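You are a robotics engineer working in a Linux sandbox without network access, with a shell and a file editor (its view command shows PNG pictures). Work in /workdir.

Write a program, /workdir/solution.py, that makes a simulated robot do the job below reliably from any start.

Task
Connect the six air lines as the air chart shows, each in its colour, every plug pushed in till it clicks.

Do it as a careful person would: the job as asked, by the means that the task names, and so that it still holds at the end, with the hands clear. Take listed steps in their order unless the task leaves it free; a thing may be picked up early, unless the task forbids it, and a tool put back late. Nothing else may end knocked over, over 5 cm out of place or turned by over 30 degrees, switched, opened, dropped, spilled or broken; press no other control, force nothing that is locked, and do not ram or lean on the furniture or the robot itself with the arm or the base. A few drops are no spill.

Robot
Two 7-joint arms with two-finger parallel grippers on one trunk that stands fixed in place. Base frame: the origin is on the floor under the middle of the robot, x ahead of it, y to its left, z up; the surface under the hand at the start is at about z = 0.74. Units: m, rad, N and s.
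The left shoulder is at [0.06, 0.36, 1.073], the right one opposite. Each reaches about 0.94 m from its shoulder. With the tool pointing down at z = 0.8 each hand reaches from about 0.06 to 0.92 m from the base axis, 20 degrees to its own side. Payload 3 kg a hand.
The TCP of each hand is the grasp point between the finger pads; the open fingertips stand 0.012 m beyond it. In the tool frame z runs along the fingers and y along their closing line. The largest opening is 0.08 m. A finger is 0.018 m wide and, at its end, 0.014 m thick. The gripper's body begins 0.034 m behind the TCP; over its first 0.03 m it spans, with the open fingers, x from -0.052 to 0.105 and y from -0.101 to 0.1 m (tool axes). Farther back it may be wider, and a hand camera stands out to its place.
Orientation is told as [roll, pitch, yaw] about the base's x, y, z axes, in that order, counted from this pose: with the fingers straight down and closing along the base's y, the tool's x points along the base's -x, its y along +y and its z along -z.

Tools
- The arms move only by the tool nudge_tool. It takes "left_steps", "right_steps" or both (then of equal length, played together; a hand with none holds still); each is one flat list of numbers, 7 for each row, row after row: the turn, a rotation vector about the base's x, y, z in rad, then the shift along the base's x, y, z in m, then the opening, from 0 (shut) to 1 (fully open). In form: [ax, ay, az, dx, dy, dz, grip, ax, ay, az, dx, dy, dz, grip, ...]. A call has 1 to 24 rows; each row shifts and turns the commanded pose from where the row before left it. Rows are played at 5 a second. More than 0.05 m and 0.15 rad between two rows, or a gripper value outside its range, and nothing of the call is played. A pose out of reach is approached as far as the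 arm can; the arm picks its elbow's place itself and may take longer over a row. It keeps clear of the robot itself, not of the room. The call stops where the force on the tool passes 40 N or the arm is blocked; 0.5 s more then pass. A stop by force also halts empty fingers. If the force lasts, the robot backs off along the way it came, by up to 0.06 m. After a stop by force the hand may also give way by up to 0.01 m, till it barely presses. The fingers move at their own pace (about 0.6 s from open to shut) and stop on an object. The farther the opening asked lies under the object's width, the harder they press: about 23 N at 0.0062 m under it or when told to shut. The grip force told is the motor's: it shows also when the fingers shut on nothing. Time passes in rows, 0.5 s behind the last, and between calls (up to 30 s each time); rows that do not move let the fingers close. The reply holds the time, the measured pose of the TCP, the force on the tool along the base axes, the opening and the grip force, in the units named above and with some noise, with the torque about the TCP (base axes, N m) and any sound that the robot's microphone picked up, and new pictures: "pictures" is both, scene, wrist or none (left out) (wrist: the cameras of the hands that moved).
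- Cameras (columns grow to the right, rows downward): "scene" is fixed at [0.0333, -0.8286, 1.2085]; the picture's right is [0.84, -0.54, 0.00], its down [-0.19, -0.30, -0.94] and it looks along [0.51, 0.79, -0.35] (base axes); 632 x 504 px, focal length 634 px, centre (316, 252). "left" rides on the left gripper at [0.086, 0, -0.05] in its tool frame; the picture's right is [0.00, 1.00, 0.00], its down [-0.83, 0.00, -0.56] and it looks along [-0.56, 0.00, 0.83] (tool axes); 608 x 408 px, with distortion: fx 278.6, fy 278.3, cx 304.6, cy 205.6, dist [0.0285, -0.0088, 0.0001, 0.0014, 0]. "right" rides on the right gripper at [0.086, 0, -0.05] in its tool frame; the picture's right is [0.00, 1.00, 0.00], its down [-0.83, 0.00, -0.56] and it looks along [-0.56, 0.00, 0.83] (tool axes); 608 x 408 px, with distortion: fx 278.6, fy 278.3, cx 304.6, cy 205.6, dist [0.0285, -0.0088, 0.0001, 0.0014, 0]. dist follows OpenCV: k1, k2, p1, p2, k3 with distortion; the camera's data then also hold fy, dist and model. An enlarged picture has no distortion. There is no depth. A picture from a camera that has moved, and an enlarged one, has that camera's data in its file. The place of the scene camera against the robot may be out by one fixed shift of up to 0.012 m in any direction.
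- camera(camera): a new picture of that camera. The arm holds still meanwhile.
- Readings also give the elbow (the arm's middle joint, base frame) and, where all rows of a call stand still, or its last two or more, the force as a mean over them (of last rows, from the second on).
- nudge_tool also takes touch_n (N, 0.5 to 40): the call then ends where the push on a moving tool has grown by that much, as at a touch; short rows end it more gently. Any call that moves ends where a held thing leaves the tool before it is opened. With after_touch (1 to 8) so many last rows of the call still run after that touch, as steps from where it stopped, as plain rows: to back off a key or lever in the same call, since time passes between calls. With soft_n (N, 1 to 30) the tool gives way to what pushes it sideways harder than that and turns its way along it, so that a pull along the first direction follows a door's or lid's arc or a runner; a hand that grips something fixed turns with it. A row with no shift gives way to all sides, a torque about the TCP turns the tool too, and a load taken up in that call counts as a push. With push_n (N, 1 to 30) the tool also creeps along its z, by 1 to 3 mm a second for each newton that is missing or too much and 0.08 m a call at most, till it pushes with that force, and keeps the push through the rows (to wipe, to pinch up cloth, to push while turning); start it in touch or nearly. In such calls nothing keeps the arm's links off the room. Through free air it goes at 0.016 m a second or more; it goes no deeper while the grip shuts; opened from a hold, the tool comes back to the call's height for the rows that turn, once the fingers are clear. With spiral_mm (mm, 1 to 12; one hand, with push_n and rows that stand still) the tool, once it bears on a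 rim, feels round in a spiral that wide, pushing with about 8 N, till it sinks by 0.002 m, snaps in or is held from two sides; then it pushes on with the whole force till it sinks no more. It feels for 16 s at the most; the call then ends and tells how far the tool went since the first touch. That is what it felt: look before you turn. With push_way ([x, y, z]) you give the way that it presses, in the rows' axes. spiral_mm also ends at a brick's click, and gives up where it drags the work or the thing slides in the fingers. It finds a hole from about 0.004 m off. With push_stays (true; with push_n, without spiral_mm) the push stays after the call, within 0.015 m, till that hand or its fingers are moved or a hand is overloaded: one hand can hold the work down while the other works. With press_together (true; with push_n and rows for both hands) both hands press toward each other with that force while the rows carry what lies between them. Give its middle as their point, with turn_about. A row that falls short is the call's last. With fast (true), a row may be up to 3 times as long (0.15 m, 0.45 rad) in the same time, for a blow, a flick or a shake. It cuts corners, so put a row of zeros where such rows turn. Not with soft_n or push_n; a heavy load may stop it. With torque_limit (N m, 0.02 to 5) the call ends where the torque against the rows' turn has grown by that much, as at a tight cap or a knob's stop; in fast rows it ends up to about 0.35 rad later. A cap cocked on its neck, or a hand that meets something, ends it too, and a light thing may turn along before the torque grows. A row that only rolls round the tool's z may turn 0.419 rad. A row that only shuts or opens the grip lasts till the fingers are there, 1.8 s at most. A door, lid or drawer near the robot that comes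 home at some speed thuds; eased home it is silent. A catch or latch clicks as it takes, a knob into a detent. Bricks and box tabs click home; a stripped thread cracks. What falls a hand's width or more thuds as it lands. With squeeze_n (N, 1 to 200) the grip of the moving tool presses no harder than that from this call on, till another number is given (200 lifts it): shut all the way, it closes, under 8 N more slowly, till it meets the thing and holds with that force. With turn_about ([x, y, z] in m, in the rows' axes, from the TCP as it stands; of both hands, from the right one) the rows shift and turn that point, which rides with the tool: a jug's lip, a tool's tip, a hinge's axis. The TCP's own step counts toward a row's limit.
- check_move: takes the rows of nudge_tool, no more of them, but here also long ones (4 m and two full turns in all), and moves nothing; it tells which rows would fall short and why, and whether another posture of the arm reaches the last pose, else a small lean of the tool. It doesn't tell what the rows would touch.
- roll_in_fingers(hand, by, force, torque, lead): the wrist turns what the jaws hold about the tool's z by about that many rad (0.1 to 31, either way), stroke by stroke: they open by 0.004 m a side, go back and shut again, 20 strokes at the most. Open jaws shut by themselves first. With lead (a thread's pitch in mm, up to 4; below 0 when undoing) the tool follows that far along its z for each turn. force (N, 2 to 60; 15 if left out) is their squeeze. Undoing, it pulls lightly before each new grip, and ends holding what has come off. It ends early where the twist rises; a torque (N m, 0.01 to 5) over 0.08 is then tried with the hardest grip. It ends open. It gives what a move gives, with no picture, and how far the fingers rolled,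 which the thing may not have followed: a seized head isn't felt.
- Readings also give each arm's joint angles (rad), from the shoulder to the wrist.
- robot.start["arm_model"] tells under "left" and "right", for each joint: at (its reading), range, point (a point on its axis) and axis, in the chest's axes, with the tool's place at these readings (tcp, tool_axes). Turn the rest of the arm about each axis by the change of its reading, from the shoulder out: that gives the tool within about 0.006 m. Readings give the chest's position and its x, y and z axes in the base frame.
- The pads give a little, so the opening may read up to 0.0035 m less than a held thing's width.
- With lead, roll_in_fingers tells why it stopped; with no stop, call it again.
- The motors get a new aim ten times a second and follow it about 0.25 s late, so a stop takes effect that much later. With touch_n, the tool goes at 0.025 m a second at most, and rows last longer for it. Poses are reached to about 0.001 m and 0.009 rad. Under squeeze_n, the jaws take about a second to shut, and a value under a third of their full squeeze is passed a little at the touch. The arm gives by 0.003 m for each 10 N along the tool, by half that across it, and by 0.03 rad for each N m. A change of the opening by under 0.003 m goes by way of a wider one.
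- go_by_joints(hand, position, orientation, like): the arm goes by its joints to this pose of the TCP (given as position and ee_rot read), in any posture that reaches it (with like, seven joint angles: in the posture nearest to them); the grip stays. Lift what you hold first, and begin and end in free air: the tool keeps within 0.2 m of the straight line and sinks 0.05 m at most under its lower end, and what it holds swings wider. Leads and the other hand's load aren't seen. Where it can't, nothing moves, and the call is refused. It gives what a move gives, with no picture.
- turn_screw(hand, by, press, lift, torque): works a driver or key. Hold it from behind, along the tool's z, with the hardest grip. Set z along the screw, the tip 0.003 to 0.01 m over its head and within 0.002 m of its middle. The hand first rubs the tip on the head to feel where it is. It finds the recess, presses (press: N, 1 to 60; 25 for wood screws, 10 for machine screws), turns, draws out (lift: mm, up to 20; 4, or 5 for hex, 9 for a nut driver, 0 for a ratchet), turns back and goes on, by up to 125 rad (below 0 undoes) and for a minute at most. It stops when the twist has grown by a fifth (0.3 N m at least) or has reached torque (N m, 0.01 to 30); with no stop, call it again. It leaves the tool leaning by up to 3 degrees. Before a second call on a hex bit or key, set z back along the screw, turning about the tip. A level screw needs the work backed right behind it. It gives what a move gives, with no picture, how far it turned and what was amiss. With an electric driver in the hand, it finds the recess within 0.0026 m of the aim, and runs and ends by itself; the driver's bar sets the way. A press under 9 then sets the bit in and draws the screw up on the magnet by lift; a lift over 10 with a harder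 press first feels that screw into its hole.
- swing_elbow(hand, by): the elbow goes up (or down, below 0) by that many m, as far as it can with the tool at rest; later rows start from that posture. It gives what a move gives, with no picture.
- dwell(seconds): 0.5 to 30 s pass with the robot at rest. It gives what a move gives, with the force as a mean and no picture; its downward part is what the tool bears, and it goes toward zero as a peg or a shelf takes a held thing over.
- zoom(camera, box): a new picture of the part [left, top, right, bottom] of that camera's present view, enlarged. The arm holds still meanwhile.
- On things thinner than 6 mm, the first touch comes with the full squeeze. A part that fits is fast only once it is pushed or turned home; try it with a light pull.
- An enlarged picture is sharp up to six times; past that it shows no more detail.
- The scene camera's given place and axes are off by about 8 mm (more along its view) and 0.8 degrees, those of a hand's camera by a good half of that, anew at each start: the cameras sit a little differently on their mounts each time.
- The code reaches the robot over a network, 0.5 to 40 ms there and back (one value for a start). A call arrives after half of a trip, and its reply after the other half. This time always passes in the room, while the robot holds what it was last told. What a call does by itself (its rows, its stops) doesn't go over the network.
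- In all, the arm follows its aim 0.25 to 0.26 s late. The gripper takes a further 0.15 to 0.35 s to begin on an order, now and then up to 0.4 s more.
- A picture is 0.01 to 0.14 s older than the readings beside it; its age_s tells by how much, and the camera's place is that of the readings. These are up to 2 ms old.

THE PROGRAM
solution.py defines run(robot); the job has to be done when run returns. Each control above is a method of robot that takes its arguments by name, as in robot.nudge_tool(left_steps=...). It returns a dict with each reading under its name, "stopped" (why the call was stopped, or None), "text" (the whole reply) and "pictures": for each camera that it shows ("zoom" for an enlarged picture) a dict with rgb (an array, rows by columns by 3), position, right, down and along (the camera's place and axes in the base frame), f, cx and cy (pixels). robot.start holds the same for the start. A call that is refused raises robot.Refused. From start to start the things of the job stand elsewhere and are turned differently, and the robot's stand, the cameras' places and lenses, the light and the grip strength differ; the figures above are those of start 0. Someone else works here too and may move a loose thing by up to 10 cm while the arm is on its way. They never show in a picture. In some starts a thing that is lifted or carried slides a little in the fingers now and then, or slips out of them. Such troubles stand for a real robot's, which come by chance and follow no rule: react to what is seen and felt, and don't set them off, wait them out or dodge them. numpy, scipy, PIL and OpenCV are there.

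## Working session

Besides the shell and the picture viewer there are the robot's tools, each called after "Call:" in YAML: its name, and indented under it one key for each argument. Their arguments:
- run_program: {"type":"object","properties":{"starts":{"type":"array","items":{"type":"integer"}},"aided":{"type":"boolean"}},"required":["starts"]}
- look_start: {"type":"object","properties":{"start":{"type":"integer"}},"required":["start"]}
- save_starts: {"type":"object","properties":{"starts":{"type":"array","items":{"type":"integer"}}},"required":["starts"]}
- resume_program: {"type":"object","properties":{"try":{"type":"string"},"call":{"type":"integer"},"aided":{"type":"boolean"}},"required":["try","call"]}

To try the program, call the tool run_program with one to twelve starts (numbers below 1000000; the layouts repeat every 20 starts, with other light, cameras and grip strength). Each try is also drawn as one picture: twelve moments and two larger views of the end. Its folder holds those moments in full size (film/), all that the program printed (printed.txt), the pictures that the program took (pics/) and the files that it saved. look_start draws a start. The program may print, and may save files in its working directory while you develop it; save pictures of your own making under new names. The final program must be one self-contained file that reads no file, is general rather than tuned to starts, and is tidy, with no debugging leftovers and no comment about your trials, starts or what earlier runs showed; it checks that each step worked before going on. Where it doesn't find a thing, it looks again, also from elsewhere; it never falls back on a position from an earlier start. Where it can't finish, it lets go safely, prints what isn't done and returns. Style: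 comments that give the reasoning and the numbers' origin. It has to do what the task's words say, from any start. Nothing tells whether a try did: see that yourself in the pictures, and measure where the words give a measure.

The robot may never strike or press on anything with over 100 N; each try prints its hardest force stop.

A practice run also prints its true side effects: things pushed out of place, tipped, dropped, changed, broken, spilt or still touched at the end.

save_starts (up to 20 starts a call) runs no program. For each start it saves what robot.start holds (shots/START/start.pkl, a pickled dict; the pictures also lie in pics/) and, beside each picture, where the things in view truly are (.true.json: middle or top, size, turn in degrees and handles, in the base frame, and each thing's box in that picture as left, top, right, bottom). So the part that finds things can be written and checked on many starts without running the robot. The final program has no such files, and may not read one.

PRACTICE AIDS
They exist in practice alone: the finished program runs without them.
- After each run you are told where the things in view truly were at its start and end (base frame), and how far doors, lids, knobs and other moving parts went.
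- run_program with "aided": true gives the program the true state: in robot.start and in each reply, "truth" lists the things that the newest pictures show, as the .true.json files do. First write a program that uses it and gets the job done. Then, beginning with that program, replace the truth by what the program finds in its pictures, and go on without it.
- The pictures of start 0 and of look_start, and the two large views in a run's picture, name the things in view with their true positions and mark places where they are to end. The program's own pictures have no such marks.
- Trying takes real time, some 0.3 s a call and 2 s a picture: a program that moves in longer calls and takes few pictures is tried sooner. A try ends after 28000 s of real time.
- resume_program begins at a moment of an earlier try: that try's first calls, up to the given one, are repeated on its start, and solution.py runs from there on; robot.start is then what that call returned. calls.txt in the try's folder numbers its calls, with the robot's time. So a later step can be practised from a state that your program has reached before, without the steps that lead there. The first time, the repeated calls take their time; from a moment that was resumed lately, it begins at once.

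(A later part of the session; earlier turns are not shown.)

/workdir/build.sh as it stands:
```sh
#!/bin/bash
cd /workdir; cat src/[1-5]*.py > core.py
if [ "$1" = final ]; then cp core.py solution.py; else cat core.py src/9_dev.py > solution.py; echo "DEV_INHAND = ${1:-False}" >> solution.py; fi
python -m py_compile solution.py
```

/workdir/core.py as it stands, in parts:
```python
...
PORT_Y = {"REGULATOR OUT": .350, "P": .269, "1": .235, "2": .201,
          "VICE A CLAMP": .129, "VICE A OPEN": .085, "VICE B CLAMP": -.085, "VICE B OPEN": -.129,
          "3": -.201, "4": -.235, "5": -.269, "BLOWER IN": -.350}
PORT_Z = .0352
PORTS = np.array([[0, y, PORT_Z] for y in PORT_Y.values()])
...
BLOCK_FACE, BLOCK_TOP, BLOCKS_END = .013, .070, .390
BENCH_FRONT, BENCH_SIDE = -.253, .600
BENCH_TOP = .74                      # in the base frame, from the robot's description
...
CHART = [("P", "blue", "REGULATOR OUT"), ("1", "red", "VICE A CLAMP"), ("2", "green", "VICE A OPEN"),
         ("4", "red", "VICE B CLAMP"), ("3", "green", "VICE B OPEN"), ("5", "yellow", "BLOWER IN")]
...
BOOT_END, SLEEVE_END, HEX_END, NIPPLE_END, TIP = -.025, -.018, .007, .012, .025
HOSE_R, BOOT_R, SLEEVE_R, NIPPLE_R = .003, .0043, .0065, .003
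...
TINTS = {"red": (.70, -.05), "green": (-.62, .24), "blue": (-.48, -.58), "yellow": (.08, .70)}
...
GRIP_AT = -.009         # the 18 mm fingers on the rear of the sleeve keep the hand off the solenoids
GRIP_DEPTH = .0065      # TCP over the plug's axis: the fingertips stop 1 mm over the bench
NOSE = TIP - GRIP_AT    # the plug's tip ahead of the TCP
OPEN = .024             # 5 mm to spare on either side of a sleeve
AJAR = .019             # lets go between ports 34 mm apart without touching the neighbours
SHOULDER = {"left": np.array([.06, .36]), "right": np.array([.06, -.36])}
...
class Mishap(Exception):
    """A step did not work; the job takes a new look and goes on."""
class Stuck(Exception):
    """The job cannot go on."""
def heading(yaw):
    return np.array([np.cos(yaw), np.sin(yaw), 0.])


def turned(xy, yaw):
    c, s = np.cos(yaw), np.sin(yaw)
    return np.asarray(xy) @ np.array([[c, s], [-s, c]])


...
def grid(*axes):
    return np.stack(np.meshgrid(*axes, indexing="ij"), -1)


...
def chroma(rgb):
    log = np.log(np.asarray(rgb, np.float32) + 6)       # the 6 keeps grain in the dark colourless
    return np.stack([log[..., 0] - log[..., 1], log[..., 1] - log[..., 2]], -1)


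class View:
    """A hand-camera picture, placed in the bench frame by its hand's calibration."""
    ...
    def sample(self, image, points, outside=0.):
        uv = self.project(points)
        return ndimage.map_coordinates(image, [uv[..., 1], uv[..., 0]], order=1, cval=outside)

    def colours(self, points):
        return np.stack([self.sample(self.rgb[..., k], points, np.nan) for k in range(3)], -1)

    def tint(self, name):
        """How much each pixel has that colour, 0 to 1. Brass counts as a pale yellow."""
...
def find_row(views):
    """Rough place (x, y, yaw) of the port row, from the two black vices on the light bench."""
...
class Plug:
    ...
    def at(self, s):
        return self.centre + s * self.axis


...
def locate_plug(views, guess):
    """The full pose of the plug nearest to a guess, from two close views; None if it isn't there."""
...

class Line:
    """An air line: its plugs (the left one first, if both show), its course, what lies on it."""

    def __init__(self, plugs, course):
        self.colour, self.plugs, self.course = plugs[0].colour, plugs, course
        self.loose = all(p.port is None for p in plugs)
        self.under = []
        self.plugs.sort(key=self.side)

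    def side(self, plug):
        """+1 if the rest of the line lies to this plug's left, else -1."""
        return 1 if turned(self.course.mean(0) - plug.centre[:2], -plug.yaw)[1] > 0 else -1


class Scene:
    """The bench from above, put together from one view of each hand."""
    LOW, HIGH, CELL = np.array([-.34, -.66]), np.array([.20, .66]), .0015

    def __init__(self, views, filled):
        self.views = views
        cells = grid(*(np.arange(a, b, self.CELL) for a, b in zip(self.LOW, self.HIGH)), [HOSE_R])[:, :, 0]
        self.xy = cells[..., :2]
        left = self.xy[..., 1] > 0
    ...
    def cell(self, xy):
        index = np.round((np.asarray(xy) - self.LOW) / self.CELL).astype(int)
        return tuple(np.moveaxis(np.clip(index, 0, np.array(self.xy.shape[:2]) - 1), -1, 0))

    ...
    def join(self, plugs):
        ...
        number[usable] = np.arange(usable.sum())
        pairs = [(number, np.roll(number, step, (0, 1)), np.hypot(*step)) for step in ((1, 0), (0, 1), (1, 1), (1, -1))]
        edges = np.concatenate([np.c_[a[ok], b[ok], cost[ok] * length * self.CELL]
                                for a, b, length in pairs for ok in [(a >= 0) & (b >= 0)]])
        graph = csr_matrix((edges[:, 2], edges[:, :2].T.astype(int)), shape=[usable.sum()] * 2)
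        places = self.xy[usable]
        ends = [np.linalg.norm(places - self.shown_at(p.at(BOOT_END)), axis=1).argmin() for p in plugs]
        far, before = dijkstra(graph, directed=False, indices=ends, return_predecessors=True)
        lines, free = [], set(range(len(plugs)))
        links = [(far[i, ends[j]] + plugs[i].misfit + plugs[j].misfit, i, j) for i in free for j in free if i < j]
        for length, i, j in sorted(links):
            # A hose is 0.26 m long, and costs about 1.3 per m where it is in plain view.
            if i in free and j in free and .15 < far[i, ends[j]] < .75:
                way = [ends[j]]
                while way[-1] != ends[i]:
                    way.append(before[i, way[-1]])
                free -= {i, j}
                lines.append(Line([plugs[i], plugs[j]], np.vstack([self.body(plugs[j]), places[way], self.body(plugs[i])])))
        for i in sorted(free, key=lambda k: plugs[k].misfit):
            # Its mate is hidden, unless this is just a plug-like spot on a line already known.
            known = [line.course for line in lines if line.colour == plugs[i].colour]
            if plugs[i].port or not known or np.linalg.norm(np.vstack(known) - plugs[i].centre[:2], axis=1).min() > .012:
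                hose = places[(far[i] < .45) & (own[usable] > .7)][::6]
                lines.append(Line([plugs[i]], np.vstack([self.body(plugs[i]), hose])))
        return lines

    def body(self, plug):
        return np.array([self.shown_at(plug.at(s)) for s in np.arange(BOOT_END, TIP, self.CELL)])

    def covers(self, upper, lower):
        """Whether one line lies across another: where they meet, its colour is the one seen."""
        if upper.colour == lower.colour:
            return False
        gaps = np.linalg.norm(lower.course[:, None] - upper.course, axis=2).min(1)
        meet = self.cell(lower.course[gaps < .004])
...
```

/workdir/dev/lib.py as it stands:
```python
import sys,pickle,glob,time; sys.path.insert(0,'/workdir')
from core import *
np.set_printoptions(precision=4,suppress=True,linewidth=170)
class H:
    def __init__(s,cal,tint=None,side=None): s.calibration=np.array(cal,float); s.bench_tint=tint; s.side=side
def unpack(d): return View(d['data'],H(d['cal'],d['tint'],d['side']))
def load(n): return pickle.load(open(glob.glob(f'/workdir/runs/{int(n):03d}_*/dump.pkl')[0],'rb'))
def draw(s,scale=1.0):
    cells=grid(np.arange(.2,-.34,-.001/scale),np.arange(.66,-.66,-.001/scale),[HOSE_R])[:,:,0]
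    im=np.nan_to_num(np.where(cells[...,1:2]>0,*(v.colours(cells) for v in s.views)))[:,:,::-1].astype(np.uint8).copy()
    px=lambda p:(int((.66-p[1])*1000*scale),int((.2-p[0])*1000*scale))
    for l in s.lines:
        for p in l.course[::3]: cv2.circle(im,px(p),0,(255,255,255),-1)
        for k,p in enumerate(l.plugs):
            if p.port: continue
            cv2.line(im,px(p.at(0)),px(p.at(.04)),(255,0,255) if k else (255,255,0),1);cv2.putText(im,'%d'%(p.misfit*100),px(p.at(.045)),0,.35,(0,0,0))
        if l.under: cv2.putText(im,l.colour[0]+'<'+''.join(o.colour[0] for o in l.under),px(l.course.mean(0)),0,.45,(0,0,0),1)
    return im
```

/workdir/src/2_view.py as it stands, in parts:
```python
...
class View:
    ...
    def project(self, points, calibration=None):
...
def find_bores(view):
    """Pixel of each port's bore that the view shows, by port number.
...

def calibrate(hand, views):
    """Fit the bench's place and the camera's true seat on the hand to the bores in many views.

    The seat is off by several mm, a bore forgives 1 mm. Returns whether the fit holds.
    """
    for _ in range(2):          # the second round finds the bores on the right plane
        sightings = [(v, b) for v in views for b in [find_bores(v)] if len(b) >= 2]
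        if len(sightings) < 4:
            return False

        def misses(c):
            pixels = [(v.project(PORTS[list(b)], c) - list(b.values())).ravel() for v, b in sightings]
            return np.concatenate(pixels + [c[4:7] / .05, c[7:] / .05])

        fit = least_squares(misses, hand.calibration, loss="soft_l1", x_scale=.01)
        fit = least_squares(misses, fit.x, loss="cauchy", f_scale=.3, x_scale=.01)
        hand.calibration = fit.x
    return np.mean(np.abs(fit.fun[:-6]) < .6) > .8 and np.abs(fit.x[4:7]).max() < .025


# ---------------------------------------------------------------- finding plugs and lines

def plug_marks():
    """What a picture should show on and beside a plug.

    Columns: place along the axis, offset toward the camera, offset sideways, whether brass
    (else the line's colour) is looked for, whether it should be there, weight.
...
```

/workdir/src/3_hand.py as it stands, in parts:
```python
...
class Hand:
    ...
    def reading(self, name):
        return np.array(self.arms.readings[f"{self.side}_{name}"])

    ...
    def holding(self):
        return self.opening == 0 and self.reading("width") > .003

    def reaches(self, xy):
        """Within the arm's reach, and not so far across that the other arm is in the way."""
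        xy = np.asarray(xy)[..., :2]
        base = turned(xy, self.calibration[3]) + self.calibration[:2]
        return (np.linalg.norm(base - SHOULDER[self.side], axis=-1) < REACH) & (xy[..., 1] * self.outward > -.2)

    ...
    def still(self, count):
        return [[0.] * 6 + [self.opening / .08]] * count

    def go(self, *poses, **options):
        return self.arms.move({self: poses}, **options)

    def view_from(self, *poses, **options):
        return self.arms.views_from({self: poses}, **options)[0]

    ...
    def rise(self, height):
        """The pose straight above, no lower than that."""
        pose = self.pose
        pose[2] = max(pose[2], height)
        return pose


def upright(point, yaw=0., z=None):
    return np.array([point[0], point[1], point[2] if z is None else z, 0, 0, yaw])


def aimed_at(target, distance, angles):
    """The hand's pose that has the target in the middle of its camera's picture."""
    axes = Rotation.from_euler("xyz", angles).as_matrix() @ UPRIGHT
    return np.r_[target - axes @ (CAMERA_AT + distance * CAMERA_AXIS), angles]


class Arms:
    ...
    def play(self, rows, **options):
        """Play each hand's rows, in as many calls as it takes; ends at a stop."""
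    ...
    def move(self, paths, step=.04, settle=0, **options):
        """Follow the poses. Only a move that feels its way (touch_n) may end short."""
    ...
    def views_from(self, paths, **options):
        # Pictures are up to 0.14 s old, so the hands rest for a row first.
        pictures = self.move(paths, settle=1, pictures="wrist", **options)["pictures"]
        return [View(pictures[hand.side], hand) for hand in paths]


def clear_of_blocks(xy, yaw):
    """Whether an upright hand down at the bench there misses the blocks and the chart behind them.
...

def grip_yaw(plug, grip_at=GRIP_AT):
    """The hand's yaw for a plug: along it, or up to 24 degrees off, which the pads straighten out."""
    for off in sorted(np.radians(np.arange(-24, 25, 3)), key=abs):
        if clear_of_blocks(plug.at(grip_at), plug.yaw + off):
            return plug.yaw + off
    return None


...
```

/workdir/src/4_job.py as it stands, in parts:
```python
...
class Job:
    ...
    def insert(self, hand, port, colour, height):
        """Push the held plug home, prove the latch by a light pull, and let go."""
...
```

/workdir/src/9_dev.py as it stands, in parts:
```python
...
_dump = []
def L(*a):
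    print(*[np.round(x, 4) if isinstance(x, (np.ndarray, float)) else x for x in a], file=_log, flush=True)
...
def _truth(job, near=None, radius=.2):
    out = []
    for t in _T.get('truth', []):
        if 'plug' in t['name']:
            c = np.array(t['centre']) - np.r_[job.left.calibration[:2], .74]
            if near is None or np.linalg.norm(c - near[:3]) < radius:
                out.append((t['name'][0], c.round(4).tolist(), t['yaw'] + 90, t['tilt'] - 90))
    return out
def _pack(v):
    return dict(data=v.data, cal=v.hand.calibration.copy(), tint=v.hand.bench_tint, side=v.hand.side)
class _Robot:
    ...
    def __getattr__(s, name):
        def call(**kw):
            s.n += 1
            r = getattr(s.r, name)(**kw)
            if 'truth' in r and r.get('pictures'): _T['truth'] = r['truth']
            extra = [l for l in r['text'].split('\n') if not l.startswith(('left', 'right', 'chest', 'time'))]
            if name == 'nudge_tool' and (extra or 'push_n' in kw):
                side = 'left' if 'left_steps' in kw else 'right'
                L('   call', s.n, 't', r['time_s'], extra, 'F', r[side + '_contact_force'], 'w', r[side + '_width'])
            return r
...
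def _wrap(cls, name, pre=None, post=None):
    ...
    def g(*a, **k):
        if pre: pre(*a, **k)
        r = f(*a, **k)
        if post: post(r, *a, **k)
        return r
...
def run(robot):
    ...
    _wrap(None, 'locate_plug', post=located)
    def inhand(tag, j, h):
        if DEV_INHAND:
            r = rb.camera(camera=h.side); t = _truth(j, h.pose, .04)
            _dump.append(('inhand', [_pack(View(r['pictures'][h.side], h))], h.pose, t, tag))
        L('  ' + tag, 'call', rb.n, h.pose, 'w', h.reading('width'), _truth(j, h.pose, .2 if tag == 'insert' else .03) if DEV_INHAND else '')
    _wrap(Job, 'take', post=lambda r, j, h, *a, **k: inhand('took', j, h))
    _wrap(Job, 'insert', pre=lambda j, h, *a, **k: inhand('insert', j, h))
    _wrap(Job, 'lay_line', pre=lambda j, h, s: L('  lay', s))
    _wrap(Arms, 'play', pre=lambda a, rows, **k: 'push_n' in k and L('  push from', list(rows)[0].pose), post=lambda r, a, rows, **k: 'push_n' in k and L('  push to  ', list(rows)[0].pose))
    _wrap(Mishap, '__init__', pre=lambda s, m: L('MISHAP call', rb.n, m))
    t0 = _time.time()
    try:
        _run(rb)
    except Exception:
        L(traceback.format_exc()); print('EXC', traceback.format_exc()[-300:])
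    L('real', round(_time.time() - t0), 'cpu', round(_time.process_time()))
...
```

```bash
cd /workdir; python - <<'E'
import re
p='src/2_view.py'; s=open(p).read()
old=s[s.index("def calibrate(hand, views):"):s.index("# ---------------------------------------------------------------- finding plugs and lines")]
new='''def calibrate(hand, views):
    """Fit the bench's place and the camera's true seat on the hand to the bores in many views.

    The seat is off by several mm, a bore forgives 1 mm. The first two views face the row
    squarely; they come first, as a rough place cannot make them mistake one port for the next.
    Returns whether the fit holds.
    """
    rough = hand.calibration.copy()
    leeway = np.array([.2, .2, .05, 1.] + [.05] * 6)        # a miss of 1 pixel weighs as much as these
    for some in (views[:2], views[:2], views, views):
        sightings = [(v, b) for v in some for b in [find_bores(v)] if len(b) >= 2]
        if len(sightings) <= len(some) // 2 - 1 or not sightings:
            return False
        stiffness = 1 if some is views else np.r_[[5] * 4, [50] * 6]

        def misses(c):
            pixels = [(v.project(PORTS[list(b)], c) - list(b.values())).ravel() for v, b in sightings]
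            return np.concatenate(pixels + [(c - rough) / leeway * stiffness])

        fit = least_squares(misses, hand.calibration, loss="soft_l1", x_scale=.01)
        fit = least_squares(misses, fit.x, loss="cauchy", f_scale=.3, x_scale=.01)
        hand.calibration = fit.x
    return len(sightings) >= 5 and np.mean(np.abs(fit.fun[:-10]) < .6) > .8 and np.abs(fit.x[4:7]).max() < .025


'''
s=s.replace(old,new)
open(p,'w').write(s)
E
./build.sh True; cat > dev/t_cal.py <<'E'
import sys; sys.path.insert(0,'dev')
from lib import *
D=load(8)
rng=np.random.default_rng(0)
for k in (1,2,4,5):
    vs=[unpack(d) for d in D[k][1]]
    vs=[vs[i] for i in (0,3,1,2,4,5)]
    h=vs[0].hand
    for v in vs: v.hand=h
    for e in ([.008,-.01,0],[-.012,.012,0],[.012,.012,0.05]):
        h.calibration=np.r_[.5526+e[0],-.1+e[1],.74,e[2],np.zeros(6)]
        t=time.time(); ok=calibrate(h,vs)
        print(k,ok,h.calibration,round(time.time()-t,1),[len(find_bores(v)) for v in vs])
E
python dev/t_cal.py
```

```text
1 True [ 0.5528 -0.099   0.741  -0.0015  0.0017 -0.0024  0.0087  0.0124  0.0014  0.0038] 4.5 [6, 6, 6, 6, 6, 5]
1 True [ 0.5528 -0.099   0.741  -0.0015  0.0017 -0.0024  0.0087  0.0124  0.0014  0.0038] 4.2 [6, 6, 6, 6, 6, 5]
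1 True [ 0.5528 -0.099   0.741  -0.0015  0.0017 -0.0024  0.0087  0.0124  0.0014  0.0038] 4.2 [6, 6, 6, 6, 6, 5]
2 True [ 0.5521 -0.1     0.741   0.0016  0.0002  0.0047  0.0084 -0.0105  0.0011 -0.0006] 4.1 [6, 6, 5, 6, 6, 4]
2 True [ 0.5521 -0.1     0.741   0.0016  0.0002  0.0047  0.0084 -0.0105  0.0011 -0.0006] 4.1 [6, 6, 5, 6, 6, 4]
2 False [ 0.6247 -0.0779  0.7501 -0.313   0.0003  0.0091  0.0089 -0.     -0.0044  0.1901] 4.3 [0, 1, 0, 0, 1, 0]
4 True [ 0.5529 -0.0994  0.7414 -0.0007  0.0011 -0.002   0.0083  0.013   0.0029  0.0029] 4.2 [6, 6, 5, 6, 6, 6]
4 True [ 0.5529 -0.0994  0.7414 -0.0007  0.0011 -0.002   0.0083  0.013   0.0029  0.0029] 4.3 [6, 6, 5, 6, 6, 6]
4 True [ 0.5529 -0.0994  0.7414 -0.0007  0.0011 -0.002   0.0083  0.013   0.0029  0.0029] 4.0 [6, 6, 5, 6, 6, 6]
5 True [ 0.552  -0.1     0.74   -0.0003  0.0007  0.0037  0.0084 -0.0097 -0.0009  0.0003] 4.2 [6, 6, 5, 6, 6, 4]
5 True [ 0.552  -0.1     0.74   -0.0003  0.0007  0.0037  0.0084 -0.0097 -0.0009  0.0003] 4.3 [6, 6, 5, 6, 6, 4]
5 False [ 0.588  -0.0689  0.7454 -0.1252  0.0024  0.0046 -0.0076 -0.0376 -0.0108  0.0641] 4.3 [2, 3, 1, 2, 2, 0]
```

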